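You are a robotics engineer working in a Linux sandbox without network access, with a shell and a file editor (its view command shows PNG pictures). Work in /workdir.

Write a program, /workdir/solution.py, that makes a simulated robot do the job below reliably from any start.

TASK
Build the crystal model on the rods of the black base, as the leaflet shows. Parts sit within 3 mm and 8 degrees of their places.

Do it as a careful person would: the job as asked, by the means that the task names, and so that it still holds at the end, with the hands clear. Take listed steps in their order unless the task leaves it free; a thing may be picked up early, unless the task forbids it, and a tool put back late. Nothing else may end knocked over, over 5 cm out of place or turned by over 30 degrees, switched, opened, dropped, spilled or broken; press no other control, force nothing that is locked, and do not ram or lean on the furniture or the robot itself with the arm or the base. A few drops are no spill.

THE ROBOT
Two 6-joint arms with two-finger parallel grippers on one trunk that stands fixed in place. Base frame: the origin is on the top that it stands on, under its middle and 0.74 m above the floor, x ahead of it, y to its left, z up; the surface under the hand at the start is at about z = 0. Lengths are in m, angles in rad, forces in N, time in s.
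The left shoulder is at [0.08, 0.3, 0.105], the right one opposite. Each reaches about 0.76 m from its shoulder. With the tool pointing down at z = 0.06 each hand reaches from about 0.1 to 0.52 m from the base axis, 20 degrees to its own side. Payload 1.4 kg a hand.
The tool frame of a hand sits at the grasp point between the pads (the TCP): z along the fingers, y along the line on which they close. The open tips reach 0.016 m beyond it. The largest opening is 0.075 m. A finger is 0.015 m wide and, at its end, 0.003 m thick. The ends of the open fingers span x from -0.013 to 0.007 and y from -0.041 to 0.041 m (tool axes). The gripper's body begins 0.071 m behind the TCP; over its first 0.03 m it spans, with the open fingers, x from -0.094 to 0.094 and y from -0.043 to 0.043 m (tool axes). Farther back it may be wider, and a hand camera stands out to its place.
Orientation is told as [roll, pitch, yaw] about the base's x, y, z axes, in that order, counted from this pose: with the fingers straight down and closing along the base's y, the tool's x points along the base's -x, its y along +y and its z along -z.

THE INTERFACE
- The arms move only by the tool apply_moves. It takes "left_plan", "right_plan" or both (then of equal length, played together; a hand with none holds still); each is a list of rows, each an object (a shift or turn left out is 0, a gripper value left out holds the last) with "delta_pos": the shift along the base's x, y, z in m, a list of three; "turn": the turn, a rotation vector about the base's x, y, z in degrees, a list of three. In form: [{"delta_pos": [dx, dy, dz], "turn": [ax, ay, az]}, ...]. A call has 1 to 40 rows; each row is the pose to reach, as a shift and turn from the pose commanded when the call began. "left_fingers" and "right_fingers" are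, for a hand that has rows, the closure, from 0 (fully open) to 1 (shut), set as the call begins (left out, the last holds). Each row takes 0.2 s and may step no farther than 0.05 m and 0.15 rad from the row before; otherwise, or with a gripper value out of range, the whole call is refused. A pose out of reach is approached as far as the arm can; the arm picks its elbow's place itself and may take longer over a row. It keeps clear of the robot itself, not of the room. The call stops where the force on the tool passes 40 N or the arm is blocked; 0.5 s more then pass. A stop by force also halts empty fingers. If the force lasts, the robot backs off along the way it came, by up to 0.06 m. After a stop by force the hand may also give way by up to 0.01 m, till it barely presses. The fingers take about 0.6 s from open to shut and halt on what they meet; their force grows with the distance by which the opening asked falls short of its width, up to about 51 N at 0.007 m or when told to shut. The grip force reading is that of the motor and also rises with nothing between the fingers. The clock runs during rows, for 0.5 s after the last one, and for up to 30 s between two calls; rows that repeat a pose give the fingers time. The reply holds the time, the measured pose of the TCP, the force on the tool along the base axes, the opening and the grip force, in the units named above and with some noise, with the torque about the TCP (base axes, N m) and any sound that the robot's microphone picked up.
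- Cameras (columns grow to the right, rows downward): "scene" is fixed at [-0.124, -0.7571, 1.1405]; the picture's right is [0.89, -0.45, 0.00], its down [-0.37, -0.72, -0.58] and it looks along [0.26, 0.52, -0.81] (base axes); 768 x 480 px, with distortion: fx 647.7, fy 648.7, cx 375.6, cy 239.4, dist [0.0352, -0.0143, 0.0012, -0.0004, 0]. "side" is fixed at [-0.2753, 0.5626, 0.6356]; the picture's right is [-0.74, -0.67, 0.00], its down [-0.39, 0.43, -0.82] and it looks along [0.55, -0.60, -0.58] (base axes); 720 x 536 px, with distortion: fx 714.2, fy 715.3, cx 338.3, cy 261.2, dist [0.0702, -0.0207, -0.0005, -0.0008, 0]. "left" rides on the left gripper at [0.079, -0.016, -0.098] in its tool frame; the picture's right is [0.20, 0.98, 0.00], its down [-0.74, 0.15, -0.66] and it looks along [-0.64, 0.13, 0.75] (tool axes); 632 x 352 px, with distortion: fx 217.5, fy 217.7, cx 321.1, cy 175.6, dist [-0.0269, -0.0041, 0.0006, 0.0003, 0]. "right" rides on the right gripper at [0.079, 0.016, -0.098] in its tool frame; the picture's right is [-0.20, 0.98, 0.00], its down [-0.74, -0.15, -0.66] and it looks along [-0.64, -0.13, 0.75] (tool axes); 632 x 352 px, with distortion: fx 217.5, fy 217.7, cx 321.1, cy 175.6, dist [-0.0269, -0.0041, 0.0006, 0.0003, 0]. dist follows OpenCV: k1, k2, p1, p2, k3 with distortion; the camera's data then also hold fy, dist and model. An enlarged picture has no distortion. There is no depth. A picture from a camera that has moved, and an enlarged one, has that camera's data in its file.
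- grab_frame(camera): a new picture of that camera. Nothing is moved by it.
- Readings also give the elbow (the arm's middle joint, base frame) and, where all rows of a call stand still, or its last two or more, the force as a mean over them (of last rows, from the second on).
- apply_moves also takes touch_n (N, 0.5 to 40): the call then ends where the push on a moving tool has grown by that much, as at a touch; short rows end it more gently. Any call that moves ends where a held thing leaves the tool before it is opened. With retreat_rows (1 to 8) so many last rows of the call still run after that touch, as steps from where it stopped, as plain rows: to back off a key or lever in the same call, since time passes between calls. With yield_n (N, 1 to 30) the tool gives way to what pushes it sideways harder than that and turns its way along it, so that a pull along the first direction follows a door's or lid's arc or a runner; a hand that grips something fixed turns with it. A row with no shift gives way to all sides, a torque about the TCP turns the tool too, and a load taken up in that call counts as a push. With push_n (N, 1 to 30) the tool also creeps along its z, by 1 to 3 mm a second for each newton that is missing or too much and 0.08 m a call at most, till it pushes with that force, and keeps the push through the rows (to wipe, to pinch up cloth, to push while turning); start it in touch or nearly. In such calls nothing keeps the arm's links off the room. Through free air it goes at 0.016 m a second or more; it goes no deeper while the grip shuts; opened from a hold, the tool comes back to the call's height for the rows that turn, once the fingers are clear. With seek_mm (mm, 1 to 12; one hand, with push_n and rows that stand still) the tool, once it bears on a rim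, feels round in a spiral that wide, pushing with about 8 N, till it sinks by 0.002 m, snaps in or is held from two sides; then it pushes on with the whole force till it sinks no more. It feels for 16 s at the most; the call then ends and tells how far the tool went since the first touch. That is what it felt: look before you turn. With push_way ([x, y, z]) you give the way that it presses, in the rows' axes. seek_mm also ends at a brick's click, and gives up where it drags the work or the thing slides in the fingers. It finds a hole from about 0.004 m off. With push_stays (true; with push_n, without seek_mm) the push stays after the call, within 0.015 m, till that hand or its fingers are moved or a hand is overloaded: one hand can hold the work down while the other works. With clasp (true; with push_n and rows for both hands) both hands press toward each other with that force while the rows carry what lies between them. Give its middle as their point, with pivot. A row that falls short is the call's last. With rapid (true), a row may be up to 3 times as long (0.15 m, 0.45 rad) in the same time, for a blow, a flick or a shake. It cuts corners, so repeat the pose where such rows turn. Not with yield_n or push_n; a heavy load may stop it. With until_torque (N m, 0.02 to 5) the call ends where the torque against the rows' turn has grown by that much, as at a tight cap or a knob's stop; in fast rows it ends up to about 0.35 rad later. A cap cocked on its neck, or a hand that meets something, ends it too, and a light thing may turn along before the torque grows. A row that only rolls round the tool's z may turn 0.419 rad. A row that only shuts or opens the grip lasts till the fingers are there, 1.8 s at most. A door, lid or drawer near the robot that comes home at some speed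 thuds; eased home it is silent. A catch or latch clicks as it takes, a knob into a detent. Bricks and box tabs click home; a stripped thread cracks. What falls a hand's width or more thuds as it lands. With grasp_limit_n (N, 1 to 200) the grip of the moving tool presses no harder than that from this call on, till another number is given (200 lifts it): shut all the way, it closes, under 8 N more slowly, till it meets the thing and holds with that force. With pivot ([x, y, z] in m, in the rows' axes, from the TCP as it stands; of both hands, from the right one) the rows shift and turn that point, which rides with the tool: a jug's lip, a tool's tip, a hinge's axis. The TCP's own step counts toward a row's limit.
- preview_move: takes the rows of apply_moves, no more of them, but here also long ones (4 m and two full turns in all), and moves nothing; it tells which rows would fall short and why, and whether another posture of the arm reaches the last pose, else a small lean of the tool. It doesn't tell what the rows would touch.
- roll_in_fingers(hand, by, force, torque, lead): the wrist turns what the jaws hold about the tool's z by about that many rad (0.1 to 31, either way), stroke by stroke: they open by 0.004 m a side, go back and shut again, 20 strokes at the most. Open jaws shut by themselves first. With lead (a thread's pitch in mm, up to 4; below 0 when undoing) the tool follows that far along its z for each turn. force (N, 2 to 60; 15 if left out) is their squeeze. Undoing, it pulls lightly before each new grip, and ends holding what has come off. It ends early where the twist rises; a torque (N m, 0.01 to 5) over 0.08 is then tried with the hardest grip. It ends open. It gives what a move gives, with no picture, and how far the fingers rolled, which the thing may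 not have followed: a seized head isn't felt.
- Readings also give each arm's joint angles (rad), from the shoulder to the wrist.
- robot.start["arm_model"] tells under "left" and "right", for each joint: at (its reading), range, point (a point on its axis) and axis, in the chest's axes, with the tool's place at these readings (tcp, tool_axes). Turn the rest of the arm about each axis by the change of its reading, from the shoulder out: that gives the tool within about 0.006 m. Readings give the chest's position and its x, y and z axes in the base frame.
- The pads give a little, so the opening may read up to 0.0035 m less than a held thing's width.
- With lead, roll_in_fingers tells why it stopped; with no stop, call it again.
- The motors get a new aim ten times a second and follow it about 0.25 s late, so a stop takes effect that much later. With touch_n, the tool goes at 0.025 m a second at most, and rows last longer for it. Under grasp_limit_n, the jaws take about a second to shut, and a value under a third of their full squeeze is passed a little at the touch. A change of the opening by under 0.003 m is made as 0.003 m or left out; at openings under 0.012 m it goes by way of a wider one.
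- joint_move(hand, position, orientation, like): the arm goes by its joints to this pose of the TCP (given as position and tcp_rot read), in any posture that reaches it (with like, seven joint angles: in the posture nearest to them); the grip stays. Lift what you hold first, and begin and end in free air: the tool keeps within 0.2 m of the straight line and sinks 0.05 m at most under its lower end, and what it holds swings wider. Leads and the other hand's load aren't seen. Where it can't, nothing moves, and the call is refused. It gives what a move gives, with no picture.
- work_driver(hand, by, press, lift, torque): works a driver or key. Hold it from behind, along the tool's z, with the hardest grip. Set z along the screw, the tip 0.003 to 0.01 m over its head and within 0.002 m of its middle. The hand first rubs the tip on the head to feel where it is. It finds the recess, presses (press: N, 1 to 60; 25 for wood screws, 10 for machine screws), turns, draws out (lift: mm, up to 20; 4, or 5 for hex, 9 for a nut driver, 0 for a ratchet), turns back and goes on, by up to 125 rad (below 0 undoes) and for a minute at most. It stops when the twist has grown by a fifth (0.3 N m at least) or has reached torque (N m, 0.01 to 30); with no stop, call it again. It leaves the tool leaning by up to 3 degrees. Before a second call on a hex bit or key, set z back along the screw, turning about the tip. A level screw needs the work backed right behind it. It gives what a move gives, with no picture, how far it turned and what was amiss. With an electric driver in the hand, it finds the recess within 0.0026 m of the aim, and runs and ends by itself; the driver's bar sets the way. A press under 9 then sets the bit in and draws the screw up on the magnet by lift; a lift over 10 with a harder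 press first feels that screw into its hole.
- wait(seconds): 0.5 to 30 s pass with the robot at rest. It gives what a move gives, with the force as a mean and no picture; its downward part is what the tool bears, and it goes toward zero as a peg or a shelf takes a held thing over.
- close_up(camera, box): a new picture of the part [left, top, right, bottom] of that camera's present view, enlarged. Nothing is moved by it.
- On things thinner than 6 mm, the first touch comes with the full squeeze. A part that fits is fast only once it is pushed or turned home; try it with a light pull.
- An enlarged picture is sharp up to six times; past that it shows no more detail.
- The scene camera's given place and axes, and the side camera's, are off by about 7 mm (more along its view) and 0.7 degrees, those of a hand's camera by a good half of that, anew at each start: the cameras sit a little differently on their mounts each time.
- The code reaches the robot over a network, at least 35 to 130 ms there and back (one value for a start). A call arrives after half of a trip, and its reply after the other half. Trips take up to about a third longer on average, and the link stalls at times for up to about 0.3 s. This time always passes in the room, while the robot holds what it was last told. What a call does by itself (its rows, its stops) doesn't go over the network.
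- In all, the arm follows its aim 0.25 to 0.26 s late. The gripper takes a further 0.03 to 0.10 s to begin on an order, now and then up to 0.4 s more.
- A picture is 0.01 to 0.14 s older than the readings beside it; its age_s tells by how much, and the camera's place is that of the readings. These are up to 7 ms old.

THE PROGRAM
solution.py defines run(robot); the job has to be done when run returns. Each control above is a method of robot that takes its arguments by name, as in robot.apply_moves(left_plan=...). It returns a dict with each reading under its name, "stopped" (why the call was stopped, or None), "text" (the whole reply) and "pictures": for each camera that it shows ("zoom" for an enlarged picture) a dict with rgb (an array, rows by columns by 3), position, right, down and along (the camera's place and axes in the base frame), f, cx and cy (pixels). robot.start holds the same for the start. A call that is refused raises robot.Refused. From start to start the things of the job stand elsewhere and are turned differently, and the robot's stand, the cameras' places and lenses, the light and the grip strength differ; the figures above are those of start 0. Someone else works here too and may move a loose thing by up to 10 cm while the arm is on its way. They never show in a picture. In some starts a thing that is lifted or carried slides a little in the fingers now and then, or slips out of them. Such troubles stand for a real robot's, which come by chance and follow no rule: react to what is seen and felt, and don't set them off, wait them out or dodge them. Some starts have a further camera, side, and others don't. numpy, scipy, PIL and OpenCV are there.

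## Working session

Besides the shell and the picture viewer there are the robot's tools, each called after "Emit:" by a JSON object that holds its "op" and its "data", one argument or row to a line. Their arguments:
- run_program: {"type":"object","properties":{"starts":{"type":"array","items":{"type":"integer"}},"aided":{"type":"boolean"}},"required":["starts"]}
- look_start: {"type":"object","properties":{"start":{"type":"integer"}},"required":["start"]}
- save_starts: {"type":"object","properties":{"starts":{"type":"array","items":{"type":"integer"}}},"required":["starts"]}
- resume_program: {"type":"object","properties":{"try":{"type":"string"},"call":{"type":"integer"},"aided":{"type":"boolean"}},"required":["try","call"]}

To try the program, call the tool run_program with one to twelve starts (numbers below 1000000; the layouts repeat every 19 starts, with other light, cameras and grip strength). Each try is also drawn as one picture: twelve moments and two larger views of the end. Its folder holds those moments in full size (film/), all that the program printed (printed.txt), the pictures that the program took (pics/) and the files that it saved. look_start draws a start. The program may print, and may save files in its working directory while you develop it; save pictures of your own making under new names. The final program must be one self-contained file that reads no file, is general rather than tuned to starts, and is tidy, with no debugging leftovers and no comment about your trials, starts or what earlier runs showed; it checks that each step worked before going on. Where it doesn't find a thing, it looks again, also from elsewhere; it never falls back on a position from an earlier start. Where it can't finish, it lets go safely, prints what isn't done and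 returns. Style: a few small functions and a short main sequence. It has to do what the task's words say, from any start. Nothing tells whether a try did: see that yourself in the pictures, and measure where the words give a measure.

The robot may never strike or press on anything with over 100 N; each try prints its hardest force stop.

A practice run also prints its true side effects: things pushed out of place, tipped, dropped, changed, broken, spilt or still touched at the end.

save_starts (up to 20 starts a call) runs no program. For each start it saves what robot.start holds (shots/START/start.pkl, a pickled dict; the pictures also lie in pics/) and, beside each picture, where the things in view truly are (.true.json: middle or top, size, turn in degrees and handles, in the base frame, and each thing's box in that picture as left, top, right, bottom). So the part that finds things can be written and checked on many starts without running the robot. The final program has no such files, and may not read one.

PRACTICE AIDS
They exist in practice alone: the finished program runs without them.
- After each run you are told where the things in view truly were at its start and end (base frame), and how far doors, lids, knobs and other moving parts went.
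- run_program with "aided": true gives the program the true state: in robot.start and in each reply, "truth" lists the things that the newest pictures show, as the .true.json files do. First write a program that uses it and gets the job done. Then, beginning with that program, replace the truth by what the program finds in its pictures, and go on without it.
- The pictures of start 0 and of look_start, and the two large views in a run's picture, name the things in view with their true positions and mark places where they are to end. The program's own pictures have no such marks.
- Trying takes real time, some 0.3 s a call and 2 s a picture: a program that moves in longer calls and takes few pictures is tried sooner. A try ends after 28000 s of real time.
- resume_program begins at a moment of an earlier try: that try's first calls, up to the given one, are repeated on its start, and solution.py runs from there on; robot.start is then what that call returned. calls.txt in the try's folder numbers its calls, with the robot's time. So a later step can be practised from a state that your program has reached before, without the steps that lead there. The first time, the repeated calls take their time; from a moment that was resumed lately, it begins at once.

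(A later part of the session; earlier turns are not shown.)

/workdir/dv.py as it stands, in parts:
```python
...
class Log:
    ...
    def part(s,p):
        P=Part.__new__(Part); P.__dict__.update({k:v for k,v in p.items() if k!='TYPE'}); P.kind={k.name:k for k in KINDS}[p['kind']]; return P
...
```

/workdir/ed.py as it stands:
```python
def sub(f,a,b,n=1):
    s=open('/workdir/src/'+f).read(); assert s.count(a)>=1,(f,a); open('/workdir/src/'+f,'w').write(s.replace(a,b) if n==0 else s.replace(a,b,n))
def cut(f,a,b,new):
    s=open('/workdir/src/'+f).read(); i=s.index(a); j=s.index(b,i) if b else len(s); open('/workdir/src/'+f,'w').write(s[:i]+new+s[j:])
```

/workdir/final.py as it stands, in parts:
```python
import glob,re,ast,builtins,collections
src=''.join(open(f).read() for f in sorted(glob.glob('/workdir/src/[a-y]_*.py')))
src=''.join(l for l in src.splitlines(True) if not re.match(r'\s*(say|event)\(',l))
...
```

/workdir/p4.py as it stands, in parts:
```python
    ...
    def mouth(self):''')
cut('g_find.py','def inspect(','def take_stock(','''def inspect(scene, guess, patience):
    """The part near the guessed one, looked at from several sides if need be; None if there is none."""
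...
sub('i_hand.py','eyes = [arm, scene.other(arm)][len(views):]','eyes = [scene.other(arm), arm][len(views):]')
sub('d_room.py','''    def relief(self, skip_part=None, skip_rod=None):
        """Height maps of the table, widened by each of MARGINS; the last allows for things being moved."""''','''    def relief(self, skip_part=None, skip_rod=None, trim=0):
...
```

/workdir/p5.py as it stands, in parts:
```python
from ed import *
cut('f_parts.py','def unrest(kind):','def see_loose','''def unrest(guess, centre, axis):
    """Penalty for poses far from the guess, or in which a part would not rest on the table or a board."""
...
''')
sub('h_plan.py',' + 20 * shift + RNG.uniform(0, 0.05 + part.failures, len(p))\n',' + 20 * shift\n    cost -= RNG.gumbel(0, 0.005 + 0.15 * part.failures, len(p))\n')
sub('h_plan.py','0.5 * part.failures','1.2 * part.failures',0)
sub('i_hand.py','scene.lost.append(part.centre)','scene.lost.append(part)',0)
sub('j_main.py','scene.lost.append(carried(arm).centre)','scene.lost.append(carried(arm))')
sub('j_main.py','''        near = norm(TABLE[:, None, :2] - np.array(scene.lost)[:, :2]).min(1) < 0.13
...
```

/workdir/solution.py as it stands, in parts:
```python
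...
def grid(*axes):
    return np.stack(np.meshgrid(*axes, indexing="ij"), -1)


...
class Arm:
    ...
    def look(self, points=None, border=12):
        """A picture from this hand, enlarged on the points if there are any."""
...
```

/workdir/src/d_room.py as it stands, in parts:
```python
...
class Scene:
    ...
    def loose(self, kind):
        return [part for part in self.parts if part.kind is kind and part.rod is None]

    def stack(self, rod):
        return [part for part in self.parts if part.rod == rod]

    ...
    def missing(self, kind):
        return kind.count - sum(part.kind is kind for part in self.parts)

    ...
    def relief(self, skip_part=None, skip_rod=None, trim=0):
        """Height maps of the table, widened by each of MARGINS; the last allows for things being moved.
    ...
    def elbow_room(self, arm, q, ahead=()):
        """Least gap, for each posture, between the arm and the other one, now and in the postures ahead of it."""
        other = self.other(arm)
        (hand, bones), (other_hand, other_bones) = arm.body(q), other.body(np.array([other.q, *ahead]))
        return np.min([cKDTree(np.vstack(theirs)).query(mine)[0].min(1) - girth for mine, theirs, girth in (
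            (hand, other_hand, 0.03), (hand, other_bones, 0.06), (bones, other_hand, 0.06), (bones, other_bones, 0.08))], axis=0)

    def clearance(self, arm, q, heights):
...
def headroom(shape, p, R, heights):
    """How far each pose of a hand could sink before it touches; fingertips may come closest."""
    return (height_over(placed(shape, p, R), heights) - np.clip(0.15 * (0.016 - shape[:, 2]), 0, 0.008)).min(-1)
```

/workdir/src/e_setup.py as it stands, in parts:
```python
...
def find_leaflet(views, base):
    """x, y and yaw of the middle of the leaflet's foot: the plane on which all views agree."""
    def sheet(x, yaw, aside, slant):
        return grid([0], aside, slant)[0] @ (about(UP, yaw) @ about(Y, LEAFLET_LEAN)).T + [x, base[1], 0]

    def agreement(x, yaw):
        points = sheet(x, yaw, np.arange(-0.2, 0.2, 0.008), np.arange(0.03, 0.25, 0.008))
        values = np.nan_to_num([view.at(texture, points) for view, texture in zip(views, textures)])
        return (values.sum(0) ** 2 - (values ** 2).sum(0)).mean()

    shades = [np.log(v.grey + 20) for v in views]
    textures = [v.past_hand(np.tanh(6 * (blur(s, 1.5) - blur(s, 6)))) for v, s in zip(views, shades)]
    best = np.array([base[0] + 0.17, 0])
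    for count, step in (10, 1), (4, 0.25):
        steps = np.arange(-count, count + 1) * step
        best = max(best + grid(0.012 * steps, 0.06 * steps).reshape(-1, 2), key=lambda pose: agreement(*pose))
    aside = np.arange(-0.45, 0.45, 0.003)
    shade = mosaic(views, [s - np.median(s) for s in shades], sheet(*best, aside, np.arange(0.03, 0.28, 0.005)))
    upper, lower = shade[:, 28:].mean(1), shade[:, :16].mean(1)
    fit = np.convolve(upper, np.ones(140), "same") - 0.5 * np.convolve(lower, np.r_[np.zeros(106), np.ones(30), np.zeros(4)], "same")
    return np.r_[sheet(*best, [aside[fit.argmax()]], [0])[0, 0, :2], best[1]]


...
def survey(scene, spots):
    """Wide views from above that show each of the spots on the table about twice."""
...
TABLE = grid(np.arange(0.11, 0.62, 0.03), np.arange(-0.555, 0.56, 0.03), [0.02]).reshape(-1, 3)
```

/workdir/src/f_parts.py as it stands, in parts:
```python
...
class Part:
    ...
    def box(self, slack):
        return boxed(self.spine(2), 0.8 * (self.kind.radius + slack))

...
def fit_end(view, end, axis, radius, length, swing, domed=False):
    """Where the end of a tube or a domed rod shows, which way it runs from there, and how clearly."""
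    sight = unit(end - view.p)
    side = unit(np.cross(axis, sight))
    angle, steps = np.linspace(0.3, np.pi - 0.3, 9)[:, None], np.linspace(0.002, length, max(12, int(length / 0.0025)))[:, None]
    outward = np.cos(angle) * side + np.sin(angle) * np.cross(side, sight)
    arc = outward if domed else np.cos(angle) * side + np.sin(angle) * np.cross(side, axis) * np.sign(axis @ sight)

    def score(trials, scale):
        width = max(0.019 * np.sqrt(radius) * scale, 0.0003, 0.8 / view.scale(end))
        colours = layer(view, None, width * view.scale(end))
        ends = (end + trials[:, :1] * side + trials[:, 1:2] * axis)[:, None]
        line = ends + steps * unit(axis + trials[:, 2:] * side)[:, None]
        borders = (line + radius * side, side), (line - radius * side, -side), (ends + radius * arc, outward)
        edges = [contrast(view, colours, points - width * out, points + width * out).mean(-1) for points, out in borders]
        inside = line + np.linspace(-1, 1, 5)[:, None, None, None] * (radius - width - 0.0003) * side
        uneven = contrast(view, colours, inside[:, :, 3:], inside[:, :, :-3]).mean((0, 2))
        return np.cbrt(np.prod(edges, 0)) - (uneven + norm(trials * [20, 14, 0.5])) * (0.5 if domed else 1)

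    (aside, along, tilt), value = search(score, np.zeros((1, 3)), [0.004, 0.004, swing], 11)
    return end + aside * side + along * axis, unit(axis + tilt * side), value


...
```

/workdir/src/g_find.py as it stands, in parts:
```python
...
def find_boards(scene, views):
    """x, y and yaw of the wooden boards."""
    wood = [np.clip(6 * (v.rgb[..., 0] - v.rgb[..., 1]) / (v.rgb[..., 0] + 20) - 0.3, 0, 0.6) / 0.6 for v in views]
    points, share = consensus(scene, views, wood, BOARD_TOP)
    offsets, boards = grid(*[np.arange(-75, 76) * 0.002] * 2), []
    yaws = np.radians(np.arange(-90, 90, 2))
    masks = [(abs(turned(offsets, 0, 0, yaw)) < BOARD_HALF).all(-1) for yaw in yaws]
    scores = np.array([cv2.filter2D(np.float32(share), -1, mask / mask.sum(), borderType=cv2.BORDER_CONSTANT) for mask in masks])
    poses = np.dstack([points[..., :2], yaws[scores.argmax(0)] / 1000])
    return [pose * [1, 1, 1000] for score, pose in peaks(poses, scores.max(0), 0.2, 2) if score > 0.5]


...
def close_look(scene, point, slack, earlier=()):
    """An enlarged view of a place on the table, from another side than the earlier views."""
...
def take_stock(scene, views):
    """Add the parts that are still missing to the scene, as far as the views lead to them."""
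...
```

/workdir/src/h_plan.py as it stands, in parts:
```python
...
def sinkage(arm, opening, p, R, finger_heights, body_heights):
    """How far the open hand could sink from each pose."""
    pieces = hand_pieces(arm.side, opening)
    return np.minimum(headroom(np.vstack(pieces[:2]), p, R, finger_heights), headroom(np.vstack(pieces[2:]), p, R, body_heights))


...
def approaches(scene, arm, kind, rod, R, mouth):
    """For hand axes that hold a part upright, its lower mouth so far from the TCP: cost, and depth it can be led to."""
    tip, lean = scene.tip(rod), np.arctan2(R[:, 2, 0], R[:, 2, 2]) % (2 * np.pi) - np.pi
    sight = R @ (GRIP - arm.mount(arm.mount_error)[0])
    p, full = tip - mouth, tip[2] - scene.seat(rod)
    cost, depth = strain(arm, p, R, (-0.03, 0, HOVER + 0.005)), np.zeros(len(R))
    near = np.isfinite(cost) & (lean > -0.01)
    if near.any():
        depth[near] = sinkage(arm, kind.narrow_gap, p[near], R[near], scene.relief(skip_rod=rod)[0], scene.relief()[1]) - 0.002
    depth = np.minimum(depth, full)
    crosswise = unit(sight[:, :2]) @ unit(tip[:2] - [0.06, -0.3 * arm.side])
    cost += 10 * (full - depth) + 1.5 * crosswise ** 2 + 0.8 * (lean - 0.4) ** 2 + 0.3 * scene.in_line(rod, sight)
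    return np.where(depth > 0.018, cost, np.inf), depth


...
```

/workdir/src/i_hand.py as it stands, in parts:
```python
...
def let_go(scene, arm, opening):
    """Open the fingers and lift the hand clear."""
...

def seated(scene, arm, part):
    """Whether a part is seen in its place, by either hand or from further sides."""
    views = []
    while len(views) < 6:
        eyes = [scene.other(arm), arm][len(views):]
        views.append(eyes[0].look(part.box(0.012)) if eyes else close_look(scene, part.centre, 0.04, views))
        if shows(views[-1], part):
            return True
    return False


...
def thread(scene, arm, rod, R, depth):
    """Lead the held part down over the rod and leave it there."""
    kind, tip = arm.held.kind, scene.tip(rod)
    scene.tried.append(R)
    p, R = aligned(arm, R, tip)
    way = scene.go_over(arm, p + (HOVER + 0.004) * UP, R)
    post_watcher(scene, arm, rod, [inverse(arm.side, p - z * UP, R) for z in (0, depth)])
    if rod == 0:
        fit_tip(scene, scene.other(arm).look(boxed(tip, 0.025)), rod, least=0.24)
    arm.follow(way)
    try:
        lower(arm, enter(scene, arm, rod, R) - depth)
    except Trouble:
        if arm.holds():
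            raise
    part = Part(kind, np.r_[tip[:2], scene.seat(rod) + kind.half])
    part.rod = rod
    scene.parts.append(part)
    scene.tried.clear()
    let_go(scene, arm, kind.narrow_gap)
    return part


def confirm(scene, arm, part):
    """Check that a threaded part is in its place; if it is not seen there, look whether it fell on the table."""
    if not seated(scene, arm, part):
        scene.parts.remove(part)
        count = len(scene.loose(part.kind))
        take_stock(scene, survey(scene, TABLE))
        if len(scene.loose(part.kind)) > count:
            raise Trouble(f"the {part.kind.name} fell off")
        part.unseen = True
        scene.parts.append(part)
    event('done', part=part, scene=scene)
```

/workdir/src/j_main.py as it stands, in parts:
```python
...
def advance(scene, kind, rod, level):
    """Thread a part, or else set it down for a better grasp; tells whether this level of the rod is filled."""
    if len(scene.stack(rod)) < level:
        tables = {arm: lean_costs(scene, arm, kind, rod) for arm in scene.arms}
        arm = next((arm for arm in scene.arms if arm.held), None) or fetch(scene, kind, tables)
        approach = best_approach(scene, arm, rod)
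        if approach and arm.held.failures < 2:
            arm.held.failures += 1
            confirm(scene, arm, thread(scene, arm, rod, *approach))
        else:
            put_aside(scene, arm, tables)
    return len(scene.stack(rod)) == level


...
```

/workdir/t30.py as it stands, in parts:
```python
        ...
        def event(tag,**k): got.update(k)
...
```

```bash
cd /workdir && cat > /tmp/e.py <<'E'
import sys; sys.path.insert(0,'/workdir')
from ed import *
cut('i_hand.py','def confirm','','''def confirm(scene, part):
    """Check a threaded part: false if it is not in its place but is found on the table."""
    part.unseen = True
    if seated(scene, part):
        part.unseen = False
    else:
        count = len(scene.loose(part.kind))
        take_stock(scene, survey(scene, TABLE))
        if len(scene.loose(part.kind)) > count:
            scene.parts.remove(part)
    event('done', part=part, scene=scene)
    return part in scene.parts
''')
cut('i_hand.py','def seated','        if shows','''def seated(scene, part):
    """Whether a part is seen in its place, by either hand or from further sides."""
    views = []
    while len(views) < 6:
        eyes = scene.arms[len(views):]
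        views.append(eyes[0].look(part.box(0.012)) if eyes else close_look(scene, part.centre, 0.04, views))
''')
sub('i_hand.py','''    let_go(scene, arm, kind.narrow_gap)
    return part
''','''    let_go(scene, arm, kind.narrow_gap)
''')
sub('j_main.py','confirm(scene, arm, thread(scene, arm, rod, *approach))','thread(scene, arm, rod, *approach)')
sub('j_main.py','return len(scene.stack(rod)) == level','return len(scene.stack(rod)) == level and confirm(scene, scene.stack(rod)[-1])')
sub('d_room.py','sum(part.kind is kind for part in self.parts)','sum(part.kind is kind and not part.unseen for part in self.parts)')
sub('g_find.py','offsets, boards = grid(*[np.arange(-75, 76) * 0.002] * 2), []','offsets = grid(*[np.arange(-75, 76) * 0.002] * 2)')
sub('g_find.py','''    scores = np.array([cv2.filter2D(np.float32(share), -1, mask / mask.sum(), borderType=cv2.BORDER_CONSTANT) for mask in masks])
''','''    scores = np.array([cv2.filter2D(np.float32(share), -1, m / m.sum(), borderType=cv2.BORDER_CONSTANT) for m in masks])
''')
sub('d_room.py','''        return np.min([cKDTree(np.vstack(theirs)).query(mine)[0].min(1) - girth for mine, theirs, girth in (
            (hand, other_hand, 0.03), (hand, other_bones, 0.06), (bones, other_hand, 0.06), (bones, other_bones, 0.08))], axis=0)
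''','''        pairs = (hand, other_hand, 0.03), (hand, other_bones, 0.06), (bones, other_hand, 0.06), (bones, other_bones, 0.08)
        return np.min([cKDTree(np.vstack(theirs)).query(mine)[0].min(1) - girth for mine, theirs, girth in pairs], axis=0)
''')
sub('e_setup.py','''    fit = np.convolve(upper, np.ones(140), "same") - 0.5 * np.convolve(lower, np.r_[np.zeros(106), np.ones(30), np.zeros(4)], "same")
''','''    dark_corner = np.r_[np.zeros(106), np.ones(30), np.zeros(4)]
    fit = np.convolve(upper, np.ones(140), "same") - 0.5 * np.convolve(lower, dark_corner, "same")
''')
sub('f_parts.py','''    angle, steps = np.linspace(0.3, np.pi - 0.3, 9)[:, None], np.linspace(0.002, length, max(12, int(length / 0.0025)))[:, None]
''','''    angle = np.linspace(0.3, np.pi - 0.3, 9)[:, None]
    steps = np.linspace(0.002, length, max(12, int(length / 0.0025)))[:, None]
''')
sub('h_plan.py','''    return np.minimum(headroom(np.vstack(pieces[:2]), p, R, finger_heights), headroom(np.vstack(pieces[2:]), p, R, body_heights))
''','''    fingers, body = np.vstack(pieces[:2]), np.vstack(pieces[2:])
    return np.minimum(headroom(fingers, p, R, finger_heights), headroom(body, p, R, body_heights))
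''')
sub('h_plan.py','''        depth[near] = sinkage(arm, kind.narrow_gap, p[near], R[near], scene.relief(skip_rod=rod)[0], scene.relief()[1]) - 0.002
''','''        maps = scene.relief(skip_rod=rod)[0], scene.relief()[1]
        depth[near] = sinkage(arm, kind.narrow_gap, p[near], R[near], *maps) - 0.002
''')
E
python3 /tmp/e.py; python3 final.py; ./build.sh x4.py; cp solution.py old/dev_016.py
```

```text
never read: ['_', '__init__']
undefined: set()
1500 lines; over 125 columns: []
```

Emit:
{"op": "run_program", "data": {
  "starts": [140,141,142,143,144,145,146,147,148,149,153,156]
}}

```text
start 140: the program ran to its end; ended at 1055 s after 765 calls; force stops 0; side effects: none; picture: runs/016_start140/film.png
truly, at the start (base frame, m): model base middle [0.256, -0.033, 0.067], turned -86.0 degrees; green ball middle [0.19, 0.161, 0.017], turned -144.0 degrees; green ball middle [0.294, 0.325, 0.029], turned 65.0 degrees; white spacer middle [0.317, 0.157, 0.04], turned -84.0 degrees; green ball middle [0.158, 0.337, 0.017], turned 77.0 degrees; green ball middle [0.126, -0.04, 0.017], turned -61.0 degrees; white spacer middle [0.31, 0.217, 0.04], turned -84.0 degrees; green ball middle [0.164, -0.171, 0.017], turned 77.0 degrees; green ball middle [0.365, -0.278, 0.017], turned -102.0 degrees; white spacer middle [0.29, -0.3, 0.04], turned -90.0 degrees; green ball middle [0.34, -0.171, 0.017], turned 28.0 degrees; white spacer middle [0.29, -0.24, 0.04], turned -90.0 degrees; orange spacer middle [0.367, -0.001, 0.023], turned -26.0 degrees; purple ball middle [0.321, -0.466, 0.016], turned -167.0 degrees; peg board middle [0.272, 0.242, 0.012], turned -84.0 degrees; peg board middle [0.255, -0.27, 0.012], turned -90.0 degrees
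truly, at the end (base frame, m): model base middle [0.256, -0.033, 0.067], turned -86.0 degrees; green ball middle [0.208, 0.009, 0.029], turned -148.0 degrees; green ball middle [0.297, 0.015, 0.029], turned 50.0 degrees; white spacer middle [0.297, 0.015, 0.074], turned -60.0 degrees; green ball middle [0.158, 0.337, 0.017], turned 77.0 degrees; green ball middle [0.298, 0.015, 0.119], turned -154.0 degrees; white spacer middle [0.208, 0.009, 0.074], turned -126.0 degrees; green ball middle [0.304, -0.075, 0.119], turned 121.0 degrees; green ball middle [0.304, -0.075, 0.029], turned -16.0 degrees; white spacer middle [0.304, -0.074, 0.074], turned -105.0 degrees; green ball middle [0.214, -0.081, 0.029], turned 54.0 degrees; green ball middle [0.214, -0.081, 0.119], turned 139.0 degrees; white spacer middle [0.215, -0.081, 0.074], turned -117.0 degrees; orange spacer middle [0.256, -0.033, 0.035], turned -90.0 degrees; purple ball middle [0.256, -0.033, 0.074], turned -73.0 degrees; peg board middle [0.254, -0.27, 0.012], turned -90.0 degrees
Trying again: no green ball can be taken
Trying again: no green ball can be taken
Trying again: no green ball can be taken
Trying again: no green ball can be taken
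Trying again: no green ball can be taken
Trying again: no green ball can be taken
Trying again: no green ball can be taken
Trying again: no green ball can be taken
Trying again: no green ball can be taken
Trying again: no green ball can be taken
Trying again: no green ball can be taken
Trying again: no green ball can be taken
Trying again: no green ball can be taken
Trying again: no green ball can be taken
Not done: green ball on rod 2

start 141: the program ran to its end; ended at 1070 s after 757 calls; force stops 0; side effects: none; picture: runs/016_start141/film.png
truly, at the start (base frame, m): model base middle [0.44, -0.035, 0.067], turned -92.0 degrees; green ball middle [0.477, 0.232, 0.029], turned 90.0 degrees; green ball middle [0.296, 0.305, 0.017], turned 57.0 degrees; white spacer middle [0.447, 0.122, 0.04], turned -93.0 degrees; green ball middle [0.354, 0.099, 0.029], turned 60.0 degrees; green ball middle [0.282, 0.122, 0.017], turned 11.0 degrees; white spacer middle [0.45, 0.182, 0.04], turned -93.0 degrees; green ball middle [0.306, -0.195, 0.017], turned -40.0 degrees; green ball middle [0.272, -0.168, 0.017], turned -100.0 degrees; white spacer middle [0.44, -0.3, 0.04], turned -90.0 degrees; green ball middle [0.286, -0.022, 0.017], turned -175.0 degrees; green ball middle [0.523, -0.281, 0.017], turned 101.0 degrees; white spacer middle [0.44, -0.24, 0.04], turned -90.0 degrees; orange spacer middle [0.364, 0.351, 0.023], turned 10.0 degrees; purple ball middle [0.495, -0.384, 0.015], turned -5.0 degrees; peg board middle [0.405, -0.27, 0.012], turned -90.0 degrees
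truly, at the end (base frame, m): model base middle [0.44, -0.035, 0.067], turned -92.0 degrees; green ball middle [0.487, 0.008, 0.119], turned 68.0 degrees; green ball middle [0.394, -0.079, 0.029], turned 34.0 degrees; white spacer middle [0.487, 0.008, 0.074], turned -106.0 degrees; green ball middle [0.487, 0.008, 0.029], turned 9.0 degrees; green ball middle [0.484, -0.082, 0.029], turned 58.0 degrees; white spacer middle [0.394, -0.079, 0.074], turned -66.0 degrees; green ball middle [0.397, 0.011, 0.119], turned -36.0 degrees; green ball middle [0.483, -0.082, 0.119], turned -161.0 degrees; white spacer middle [0.484, -0.082, 0.074], turned -21.0 degrees; green ball middle [0.397, 0.011, 0.029], turned -138.0 degrees; green ball middle [0.394, -0.079, 0.119], turned -142.0 degrees; white spacer middle [0.397, 0.011, 0.074], turned 20.0 degrees; orange spacer middle [0.44, -0.036, 0.035], turned -141.0 degrees; purple ball middle [0.44, -0.036, 0.074], turned 43.0 degrees; peg board middle [0.404, -0.27, 0.012], turned -90.0 degrees
The model is built.

start 142: the program ran to its end; ended at 929 s after 682 calls; force stops 0; side effects: none; picture: runs/016_start142/film.png
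truly, at the start (base frame, m): model base middle [0.378, -0.043, 0.067], turned -99.0 degrees; green ball middle [0.261, 0.133, 0.017], turned -83.0 degrees; green ball middle [0.185, 0.239, 0.017], turned 160.0 degrees; white spacer middle [0.39, 0.13, 0.04], turned -90.0 degrees; green ball middle [0.486, 0.27, 0.017], turned -8.0 degrees; green ball middle [0.455, 0.18, 0.017], turned 88.0 degrees; white spacer middle [0.39, 0.19, 0.04], turned -90.0 degrees; green ball middle [0.459, -0.3, 0.017], turned -19.0 degrees; green ball middle [0.448, -0.209, 0.017], turned -53.0 degrees; white spacer middle [0.383, -0.305, 0.04], turned -90.0 degrees; green ball middle [0.374, -0.435, 0.017], turned 55.0 degrees; green ball middle [0.333, -0.226, 0.029], turned -66.0 degrees; white spacer middle [0.383, -0.245, 0.04], turned -90.0 degrees; orange spacer middle [0.298, 0.252, 0.035], turned 116.0 degrees; purple ball middle [0.245, 0.049, 0.015], turned 98.0 degrees; peg board middle [0.348, -0.275, 0.012], turned -90.0 degrees
truly, at the end (base frame, m): model base middle [0.378, -0.043, 0.067], turned -99.0 degrees; green ball middle [0.429, -0.006, 0.029], turned -162.0 degrees; green ball middle [0.415, -0.094, 0.029], turned 112.0 degrees; white spacer middle [0.326, -0.081, 0.074], turned -47.0 degrees; green ball middle [0.326, -0.081, 0.029], turned -108.0 degrees; green ball middle [0.429, -0.006, 0.119], turned 0.0 degrees; white spacer middle [0.429, -0.006, 0.074], turned -36.0 degrees; green ball middle [0.34, 0.008, 0.029], turned 4.0 degrees; green ball middle [0.34, 0.008, 0.119], turned -30.0 degrees; white spacer middle [0.34, 0.008, 0.074], turned -76.0 degrees; green ball middle [0.326, -0.081, 0.119], turned 156.0 degrees; green ball middle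 [0.415, -0.095, 0.119], turned -64.0 degrees; white spacer middle [0.415, -0.095, 0.074], turned -27.0 degrees; orange spacer middle [0.378, -0.043, 0.035], turned 108.0 degrees; purple ball middle [0.378, -0.043, 0.074], turned 39.0 degrees; peg board middle [0.348, -0.275, 0.012], turned -90.0 degrees
The model is built.

start 143: the program ran to its end; ended at 1175 s after 833 calls; force stops 0; side effects: none; picture: runs/016_start143/film.png
truly, at the start (base frame, m): model base middle [0.364, 0.078, 0.067], turned -96.0 degrees; green ball middle [0.289, 0.387, 0.017], turned 118.0 degrees; green ball middle [0.361, 0.207, 0.029], turned 151.0 degrees; white spacer middle [0.436, 0.238, 0.04], turned -88.0 degrees; green ball middle [0.495, 0.238, 0.017], turned -88.0 degrees; green ball middle [0.514, 0.345, 0.018], turned -123.0 degrees; white spacer middle [0.434, 0.298, 0.04], turned -88.0 degrees; green ball middle [0.488, -0.29, 0.017], turned 89.0 degrees; green ball middle [0.315, -0.334, 0.017], turned 1.0 degrees; white spacer middle [0.44, -0.2, 0.04], turned -90.0 degrees; green ball middle [0.51, -0.201, 0.017], turned -14.0 degrees; green ball middle [0.301, -0.084, 0.017], turned 88.0 degrees; white spacer middle [0.44, -0.14, 0.04], turned -90.0 degrees; orange spacer middle [0.405, 0.495, 0.023], turned -32.0 degrees; purple ball middle [0.372, -0.014, 0.016], turned -141.0 degrees; peg board middle [0.398, 0.327, 0.012], turned -88.0 degrees
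truly, at the end (base frame, m): model base middle [0.364, 0.078, 0.067], turned -96.0 degrees; green ball middle [0.324, 0.127, 0.029], turned 104.0 degrees; green ball middle [0.315, 0.038, 0.029], turned 172.0 degrees; white spacer middle [0.414, 0.118, 0.074], turned -142.0 degrees; green ball middle [0.315, 0.038, 0.119], turned 29.0 degrees; green ball middle [0.324, 0.128, 0.119], turned -162.0 degrees; white spacer middle [0.324, 0.127, 0.074], turned -94.0 degrees; green ball middle [0.405, 0.029, 0.119], turned 144.0 degrees; green ball middle [0.405, 0.029, 0.029], turned -3.0 degrees; white spacer middle [0.405, 0.028, 0.074], turned 18.0 degrees; green ball middle [0.413, 0.118, 0.119], turned 2.0 degrees; green ball middle [0.413, 0.119, 0.029], turned 23.0 degrees; white spacer middle [0.315, 0.038, 0.074], turned -94.0 degrees; orange spacer middle [0.365, 0.078, 0.035], turned -26.0 degrees; purple ball middle [0.364, 0.078, 0.074], turned 27.0 degrees; peg board middle [0.397, 0.327, 0.012], turned -88.0 degrees
Trying again: the right arm stopped: stopped in row 1 (right hand): the held thing left the tool; the commanded pose is now the measured one
The model is built.

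start 144: the program ran to its end; ended at 938 s after 691 calls; force stops 0; side effects: none; picture: runs/016_start144/film.png
truly, at the start (base frame, m): model base middle [0.412, -0.032, 0.067], turned -85.0 degrees; green ball middle [0.385, 0.312, 0.029], turned -22.0 degrees; green ball middle [0.184, 0.13, 0.017], turned 47.0 degrees; white spacer middle [0.4, 0.106, 0.04], turned -92.0 degrees; green ball middle [0.355, 0.125, 0.029], turned -48.0 degrees; green ball middle [0.326, 0.383, 0.017], turned 174.0 degrees; white spacer middle [0.402, 0.166, 0.04], turned -92.0 degrees; green ball middle [0.367, -0.235, 0.029], turned 159.0 degrees; green ball middle [0.288, -0.241, 0.017], turned -139.0 degrees; white spacer middle [0.398, -0.318, 0.04], turned -98.0 degrees; green ball middle [0.287, -0.031, 0.017], turned -33.0 degrees; green ball middle [0.535, -0.304, 0.017], turned 114.0 degrees; white spacer middle [0.406, -0.259, 0.04], turned -98.0 degrees; orange spacer middle [0.508, 0.142, 0.023], turned 13.0 degrees; purple ball middle [0.439, -0.178, 0.027], turned -56.0 degrees; peg board middle [0.367, -0.284, 0.012], turned -98.0 degrees
truly, at the end (base frame, m): model base middle [0.388, -0.014, 0.067], turned -85.0 degrees; green ball middle [0.34, 0.027, 0.119], turned 3.0 degrees; green ball middle [0.34, 0.027, 0.029], turned -38.0 degrees; white spacer middle [0.437, -0.055, 0.074], turned -58.0 degrees; green ball middle [0.347, -0.063, 0.029], turned -93.0 degrees; green ball middle [0.43, 0.034, 0.029], turned 167.0 degrees; white spacer middle [0.43, 0.034, 0.074], turned -78.0 degrees; green ball middle [0.437, -0.056, 0.029], turned -126.0 degrees; green ball middle [0.347, -0.063, 0.119], turned -85.0 degrees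; white spacer middle [0.347, -0.063, 0.074], turned -120.0 degrees; green ball middle [0.437, -0.056, 0.119], turned 12.0 degrees; green ball middle [0.43, 0.035, 0.119], turned 158.0 degrees; white spacer middle [0.34, 0.027, 0.074], turned -125.0 degrees; orange spacer middle [0.389, -0.014, 0.035], turned -23.0 degrees; purple ball middle [0.388, -0.014, 0.074], turned -62.0 degrees; peg board middle [0.366, -0.284, 0.012], turned -98.0 degrees
The model is built.

start 145: the program ran to its end; ended at 1030 s after 730 calls; force stops 0; side effects: none; picture: runs/016_start145/film.png
truly, at the start (base frame, m): model base middle [0.311, 0.056, 0.067], turned -179.0 degrees; green ball middle [0.224, 0.209, 0.017], turned 154.0 degrees; green ball middle [0.27, 0.346, 0.017], turned -112.0 degrees; white spacer middle [0.401, 0.219, 0.04], turned -87.0 degrees; green ball middle [0.273, 0.422, 0.017], turned -168.0 degrees; green ball middle [0.485, 0.313, 0.017], turned -35.0 degrees; white spacer middle [0.399, 0.279, 0.04], turned -87.0 degrees; green ball middle [0.25, -0.077, 0.017], turned 35.0 degrees; green ball middle [0.235, -0.36, 0.017], turned -178.0 degrees; white spacer middle [0.421, -0.231, 0.04], turned -93.0 degrees; green ball middle [0.456, 0.061, 0.017], turned 157.0 degrees; green ball middle [0.435, -0.277, 0.029], turned 133.0 degrees; white spacer middle [0.425, -0.171, 0.04], turned -93.0 degrees; orange spacer middle [0.487, 0.265, 0.023], turned -87.0 degrees; purple ball middle [0.449, -0.032, 0.016], turned -19.0 degrees; peg board middle [0.362, 0.308, 0.012], turned -87.0 degrees
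truly, at the end (base frame, m): model base middle [0.218, 0.031, 0.067], turned 179.0 degrees; green ball middle [0.172, -0.014, 0.029], turned 125.0 degrees; green ball middle [0.174, 0.076, 0.119], turned -122.0 degrees; white spacer middle [0.264, 0.075, 0.074], turned -176.0 degrees; green ball middle [0.264, 0.075, 0.119], turned 173.0 degrees; green ball middle [0.264, 0.075, 0.029], turned -65.0 degrees; white spacer middle [0.172, -0.013, 0.074], turned 172.0 degrees; green ball middle [0.263, -0.015, 0.119], turned -3.0 degrees; green ball middle [0.263, -0.015, 0.029], turned -76.0 degrees; white spacer middle [0.263, -0.015, 0.074], turned -73.0 degrees; green ball middle [0.174, 0.076, 0.029], turned 87.0 degrees; green ball middle [0.173, -0.014, 0.119], turned 95.0 degrees; white spacer middle [0.173, 0.076, 0.074], turned -76.0 degrees; orange spacer middle [0.218, 0.03, 0.035], turned -76.0 degrees; purple ball middle [0.218, 0.03, 0.074], turned -122.0 degrees; peg board middle [0.36, 0.309, 0.012], turned -87.0 degrees
The model is built.

start 146: the program ran to its end; ended at 1077 s after 782 calls; force stops 0; side effects: none; picture: runs/016_start146/film.png
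truly, at the start (base frame, m): model base middle [0.421, -0.09, 0.067], turned -91.0 degrees; green ball middle [0.275, 0.259, 0.017], turned 124.0 degrees; green ball middle [0.441, 0.228, 0.029], turned 178.0 degrees; white spacer middle [0.448, 0.112, 0.04], turned -99.0 degrees; green ball middle [0.513, 0.195, 0.017], turned 5.0 degrees; green ball middle [0.29, 0.124, 0.017], turned -14.0 degrees; white spacer middle [0.458, 0.171, 0.04], turned -99.0 degrees; green ball middle [0.299, -0.197, 0.017], turned 80.0 degrees; green ball middle [0.508, -0.34, 0.017], turned 35.0 degrees; white spacer middle [0.416, -0.397, 0.04], turned -94.0 degrees; green ball middle [0.288, -0.078, 0.017], turned -55.0 degrees; green ball middle [0.405, -0.459, 0.029], turned -59.0 degrees; white spacer middle [0.421, -0.337, 0.04], turned -94.0 degrees; orange spacer middle [0.46, 0.033, 0.023], turned 63.0 degrees; purple ball middle [0.375, -0.313, 0.027], turned -103.0 degrees; peg board middle [0.384, -0.364, 0.012], turned -94.0 degrees
truly, at the end (base frame, m): model base middle [0.405, -0.154, 0.067], turned -90.0 degrees; green ball middle [0.45, -0.109, 0.029], turned 123.0 degrees; green ball middle [0.36, -0.199, 0.119], turned 157.0 degrees; white spacer middle [0.36, -0.109, 0.074], turned -120.0 degrees; green ball middle [0.36, -0.109, 0.119], turned -34.0 degrees; green ball middle [0.36, -0.199, 0.029], turned -13.0 degrees; white spacer middle [0.36, -0.2, 0.074], turned -146.0 degrees; green ball middle [0.45, -0.2, 0.119], turned 121.0 degrees; green ball middle [0.45, -0.11, 0.119], turned 37.0 degrees; white spacer middle [0.451, -0.199, 0.074], turned -18.0 degrees; green ball middle [0.45, -0.2, 0.029], turned 15.0 degrees; green ball middle [0.361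, -0.109, 0.029], turned -79.0 degrees; white spacer middle [0.45, -0.11, 0.074], turned -73.0 degrees; orange spacer middle [0.405, -0.155, 0.035], turned 108.0 degrees; purple ball middle [0.405, -0.155, 0.074], turned -72.0 degrees; peg board middle [0.382, -0.365, 0.012], turned -94.0 degrees
Trying again: the views of the base do not agree
Trying again: the white spacer is no longer as it was
The model is built.

start 147: the program ran to its end; ended at 952 s after 692 calls; force stops 0; side effects: none; picture: runs/016_start147/film.png
truly, at the start (base frame, m): model base middle [0.303, 0.138, 0.067], turned 8.0 degrees; green ball middle [0.238, 0.412, 0.017], turned 54.0 degrees; green ball middle [0.245, 0.284, 0.017], turned 104.0 degrees; white spacer middle [0.405, 0.274, 0.04], turned -88.0 degrees; green ball middle [0.412, 0.504, 0.017], turned -115.0 degrees; green ball middle [0.242, 0.011, 0.017], turned 12.0 degrees; white spacer middle [0.403, 0.334, 0.04], turned -88.0 degrees; green ball middle [0.285, -0.285, 0.017], turned 151.0 degrees; green ball middle [0.441, 0.172, 0.017], turned -18.0 degrees; white spacer middle [0.39, -0.15, 0.04], turned -90.0 degrees; green ball middle [0.343, -0.213, 0.029], turned 102.0 degrees; green ball middle [0.435, 0.088, 0.017], turned 134.0 degrees; white spacer middle [0.39, -0.09, 0.04], turned -90.0 degrees; orange spacer middle [0.461, 0.436, 0.023], turned 148.0 degrees; purple ball middle [0.371, 0.023, 0.015], turned -103.0 degrees; peg board middle [0.367, 0.363, 0.012], turned -88.0 degrees
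truly, at the end (base frame, m): model base middle [0.303, 0.138, 0.067], turned 8.0 degrees; green ball middle [0.342, 0.189, 0.119], turned -89.0 degrees; green ball middle [0.266, 0.087, 0.119], turned 120.0 degrees; white spacer middle [0.342, 0.19, 0.074], turned -51.0 degrees; green ball middle [0.252, 0.177, 0.119], turned 132.0 degrees; green ball middle [0.252, 0.177, 0.029], turned 18.0 degrees; white spacer middle [0.266, 0.088, 0.074], turned -53.0 degrees; green ball middle [0.266, 0.087, 0.029], turned -169.0 degrees; green ball middle [0.341, 0.189, 0.029], turned 49.0 degrees; white spacer middle [0.252, 0.176, 0.074], turned -61.0 degrees; green ball middle [0.354, 0.1, 0.029], turned -170.0 degrees; green ball middle [0.354, 0.101, 0.119], turned 110.0 degrees; white spacer middle [0.355, 0.1, 0.074], turned 6.0 degrees; orange spacer middle [0.303, 0.139, 0.035], turned 155.0 degrees; purple ball middle [0.304, 0.138, 0.074], turned -16.0 degrees; peg board middle [0.367, 0.363, 0.012], turned -88.0 degrees
The model is built.

start 148: the program ran to its end; ended at 1003 s after 736 calls; force stops 0; side effects: none; picture: runs/016_start148/film.png
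truly, at the start (base frame, m): model base middle [0.43, 0.054, 0.067], turned -98.0 degrees; green ball middle [0.3, 0.233, 0.017], turned 0.0 degrees; green ball middle [0.317, 0.406, 0.017], turned -171.0 degrees; white spacer middle [0.44, 0.23, 0.04], turned -90.0 degrees; green ball middle [0.507, 0.316, 0.017], turned -16.0 degrees; green ball middle [0.296, 0.315, 0.017], turned 31.0 degrees; white spacer middle [0.44, 0.29, 0.04], turned -90.0 degrees; green ball middle [0.401, -0.072, 0.029], turned -170.0 degrees; green ball middle [0.291, 0.07, 0.017], turned 121.0 degrees; white spacer middle [0.44, -0.2, 0.04], turned -90.0 degrees; green ball middle [0.341, -0.324, 0.017], turned -98.0 degrees; green ball middle [0.401, -0.34, 0.017], turned 103.0 degrees; white spacer middle [0.44, -0.14, 0.04], turned -90.0 degrees; orange spacer middle [0.465, 0.389, 0.035], turned 6.0 degrees; purple ball middle [0.288, -0.061, 0.015], turned -127.0 degrees; peg board middle [0.405, 0.32, 0.012], turned -90.0 degrees
truly, at the end (base frame, m): model base middle [0.43, 0.054, 0.067], turned -98.0 degrees; green ball middle [0.468, 0.003, 0.029], turned -11.0 degrees; green ball middle [0.379, 0.016, 0.029], turned 151.0 degrees; white spacer middle [0.392, 0.105, 0.074], turned -39.0 degrees; green ball middle [0.48, 0.092, 0.119], turned -85.0 degrees; green ball middle [0.392, 0.105, 0.029], turned -21.0 degrees; white spacer middle [0.481, 0.092, 0.074], turned -57.0 degrees; green ball middle [0.481, 0.092, 0.029], turned 132.0 degrees; green ball middle [0.378, 0.016, 0.119], turned 170.0 degrees; white spacer middle [0.468, 0.003, 0.074], turned -5.0 degrees; green ball middle [0.392, 0.106, 0.119], turned 13.0 degrees; green ball middle [0.468, 0.003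, 0.119], turned 165.0 degrees; white spacer middle [0.379, 0.016, 0.074], turned -29.0 degrees; orange spacer middle [0.43, 0.054, 0.035], turned 8.0 degrees; purple ball middle [0.429, 0.054, 0.074], turned 174.0 degrees; peg board middle [0.405, 0.32, 0.012], turned -90.0 degrees
Trying again: the green ball is no longer as it was
The model is built.

start 149: the program ran to its end; ended at 964 s after 658 calls; force stops 0; side effects: none; picture: runs/016_start149/film.png
truly, at the start (base frame, m): model base middle [0.291, 0.109, 0.067], turned 2.0 degrees; green ball middle [0.292, 0.499, 0.017], turned 27.0 degrees; green ball middle [0.299, 0.417, 0.017], turned 78.0 degrees; white spacer middle [0.472, 0.288, 0.04], turned -86.0 degrees; green ball middle [0.373, 0.55, 0.017], turned 153.0 degrees; green ball middle [0.445, 0.458, 0.029], turned -146.0 degrees; white spacer middle [0.468, 0.348, 0.04], turned -86.0 degrees; green ball middle [0.499, -0.202, 0.017], turned 41.0 degrees; green ball middle [0.316, -0.111, 0.017], turned 176.0 degrees; white spacer middle [0.44, -0.15, 0.04], turned -90.0 degrees; green ball middle [0.493, -0.002, 0.017], turned -69.0 degrees; green ball middle [0.395, -0.235, 0.029], turned -124.0 degrees; white spacer middle [0.44, -0.09, 0.04], turned -90.0 degrees; orange spacer middle [0.421, 0.312, 0.035], turned -136.0 degrees; purple ball middle [0.487, 0.191, 0.015], turned -158.0 degrees; peg board middle [0.431, 0.376, 0.012], turned -86.0 degrees
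truly, at the end (base frame, m): model base middle [0.291, 0.109, 0.067], turned 2.0 degrees; green ball middle [0.249, 0.062, 0.029], turned -102.0 degrees; green ball middle [0.335, 0.156, 0.029], turned -20.0 degrees; white spacer middle [0.335, 0.156, 0.074], turned 165.0 degrees; green ball middle [0.335, 0.156, 0.119], turned 14.0 degrees; green ball middle [0.248, 0.062, 0.119], turned 106.0 degrees; white spacer middle [0.248, 0.062, 0.074], turned -74.0 degrees; green ball middle [0.245, 0.152, 0.119], turned 83.0 degrees; green ball middle [0.245, 0.152, 0.029], turned 157.0 degrees; white spacer middle [0.245, 0.152, 0.074], turned -50.0 degrees; green ball middle [0.338, 0.066, 0.029], turned 2.0 degrees; green ball middle [0.339, 0.066, 0.119], turned -133.0 degrees; white spacer middle [0.338, 0.066, 0.074], turned -39.0 degrees; orange spacer middle [0.292, 0.109, 0.035], turned 135.0 degrees; purple ball middle [0.292, 0.109, 0.074], turned -137.0 degrees; peg board middle [0.431, 0.376, 0.012], turned -87.0 degrees
The model is built.

start 153: the program ran to its end; ended at 1062 s after 767 calls; force stops 0; side effects: none; picture: runs/016_start153/film.png
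truly, at the start (base frame, m): model base middle [0.441, 0.005, 0.067], turned -100.0 degrees; green ball middle [0.366, 0.382, 0.029], turned 8.0 degrees; green ball middle [0.455, 0.359, 0.017], turned 37.0 degrees; white spacer middle [0.363, 0.2, 0.04], turned -100.0 degrees; green ball middle [0.284, 0.091, 0.017], turned 104.0 degrees; green ball middle [0.505, 0.212, 0.017], turned 107.0 degrees; white spacer middle [0.373, 0.259, 0.04], turned -100.0 degrees; green ball middle [0.312, -0.088, 0.017], turned 28.0 degrees; green ball middle [0.279, -0.208, 0.017], turned 97.0 degrees; white spacer middle [0.48, -0.255, 0.04], turned -93.0 degrees; green ball middle [0.364, -0.363, 0.017], turned 43.0 degrees; green ball middle [0.449, -0.42, 0.017], turned -168.0 degrees; white spacer middle [0.483, -0.195, 0.04], turned -93.0 degrees; orange spacer middle [0.252, 0.286, 0.006], turned -88.0 degrees; purple ball middle [0.396, -0.199, 0.027], turned 18.0 degrees; peg board middle [0.344, 0.295, 0.012], turned -100.0 degrees
truly, at the end (base frame, m): model base middle [0.441, 0.005, 0.067], turned -100.0 degrees; green ball middle [0.493, 0.041, 0.029], turned -31.0 degrees; green ball middle [0.389, -0.031, 0.119], turned -176.0 degrees; white spacer middle [0.493, 0.041, 0.074], turned 151.0 degrees; green ball middle [0.405, 0.057, 0.029], turned 84.0 degrees; green ball middle [0.493, 0.042, 0.119], turned 56.0 degrees; white spacer middle [0.389, -0.031, 0.074], turned -128.0 degrees; green ball middle [0.478, -0.047, 0.029], turned 49.0 degrees; green ball middle [0.389, -0.031, 0.029], turned 165.0 degrees; white spacer middle [0.405, 0.058, 0.074], turned -4.0 degrees; green ball middle [0.477, -0.048, 0.119], turned 62.0 degrees; green ball middle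 [0.405, 0.058, 0.119], turned 5.0 degrees; white spacer middle [0.478, -0.047, 0.074], turned -93.0 degrees; orange spacer middle [0.441, 0.005, 0.035], turned -122.0 degrees; purple ball middle [0.441, 0.005, 0.074], turned 89.0 degrees; peg board middle [0.343, 0.295, 0.012], turned -100.0 degrees
The model is built.

start 156: the program ran to its end; ended at 947 s after 688 calls; force stops 0; side effects: none; picture: runs/016_start156/film.png
truly, at the start (base frame, m): model base middle [0.353, 0.126, 0.067], turned -90.0 degrees; green ball middle [0.324, 0.519, 0.017], turned -168.0 degrees; green ball middle [0.426, 0.447, 0.029], turned 91.0 degrees; white spacer middle [0.441, 0.272, 0.04], turned -82.0 degrees; green ball middle [0.443, 0.385, 0.029], turned 39.0 degrees; green ball middle [0.262, 0.24, 0.017], turned 65.0 degrees; white spacer middle [0.433, 0.331, 0.04], turned -82.0 degrees; green ball middle [0.313, -0.289, 0.017], turned -170.0 degrees; green ball middle [0.232, 0.031, 0.017], turned -170.0 degrees; white spacer middle [0.39, -0.15, 0.04], turned -90.0 degrees; green ball middle [0.251, -0.141, 0.017], turned -89.0 degrees; green ball middle [0.441, 0.014, 0.017], turned -91.0 degrees; white spacer middle [0.39, -0.09, 0.04], turned -90.0 degrees; orange spacer middle [0.228, 0.463, 0.023], turned 28.0 degrees; purple ball middle [0.394, -0.27, 0.016], turned 64.0 degrees; peg board middle [0.355, -0.12, 0.012], turned -90.0 degrees
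truly, at the end (base frame, m): model base middle [0.353, 0.126, 0.067], turned -90.0 degrees; green ball middle [0.307, 0.17, 0.119], turned 174.0 degrees; green ball middle [0.307, 0.17, 0.029], turned 102.0 degrees; white spacer middle [0.308, 0.08, 0.074], turned -104.0 degrees; green ball middle [0.397, 0.171, 0.119], turned 0.0 degrees; green ball middle [0.308, 0.08, 0.029], turned -4.0 degrees; white spacer middle [0.307, 0.17, 0.074], turned -72.0 degrees; green ball middle [0.398, 0.081, 0.029], turned -159.0 degrees; green ball middle [0.398, 0.171, 0.029], turned 161.0 degrees; white spacer middle [0.398, 0.081, 0.074], turned -110.0 degrees; green ball middle [0.308, 0.08, 0.119], turned -20.0 degrees; green ball middle [0.398, 0.081, 0.119], turned -79.0 degrees; white spacer middle [0.398, 0.171, 0.074], turned -118.0 degrees; orange spacer middle [0.353, 0.126, 0.035], turned -6.0 degrees; purple ball middle [0.353, 0.126, 0.074], turned -124.0 degrees; peg board middle [0.393, 0.356, 0.012], turned -82.0 degrees
Trying again: the green ball is no longer as it was
The model is built.
```

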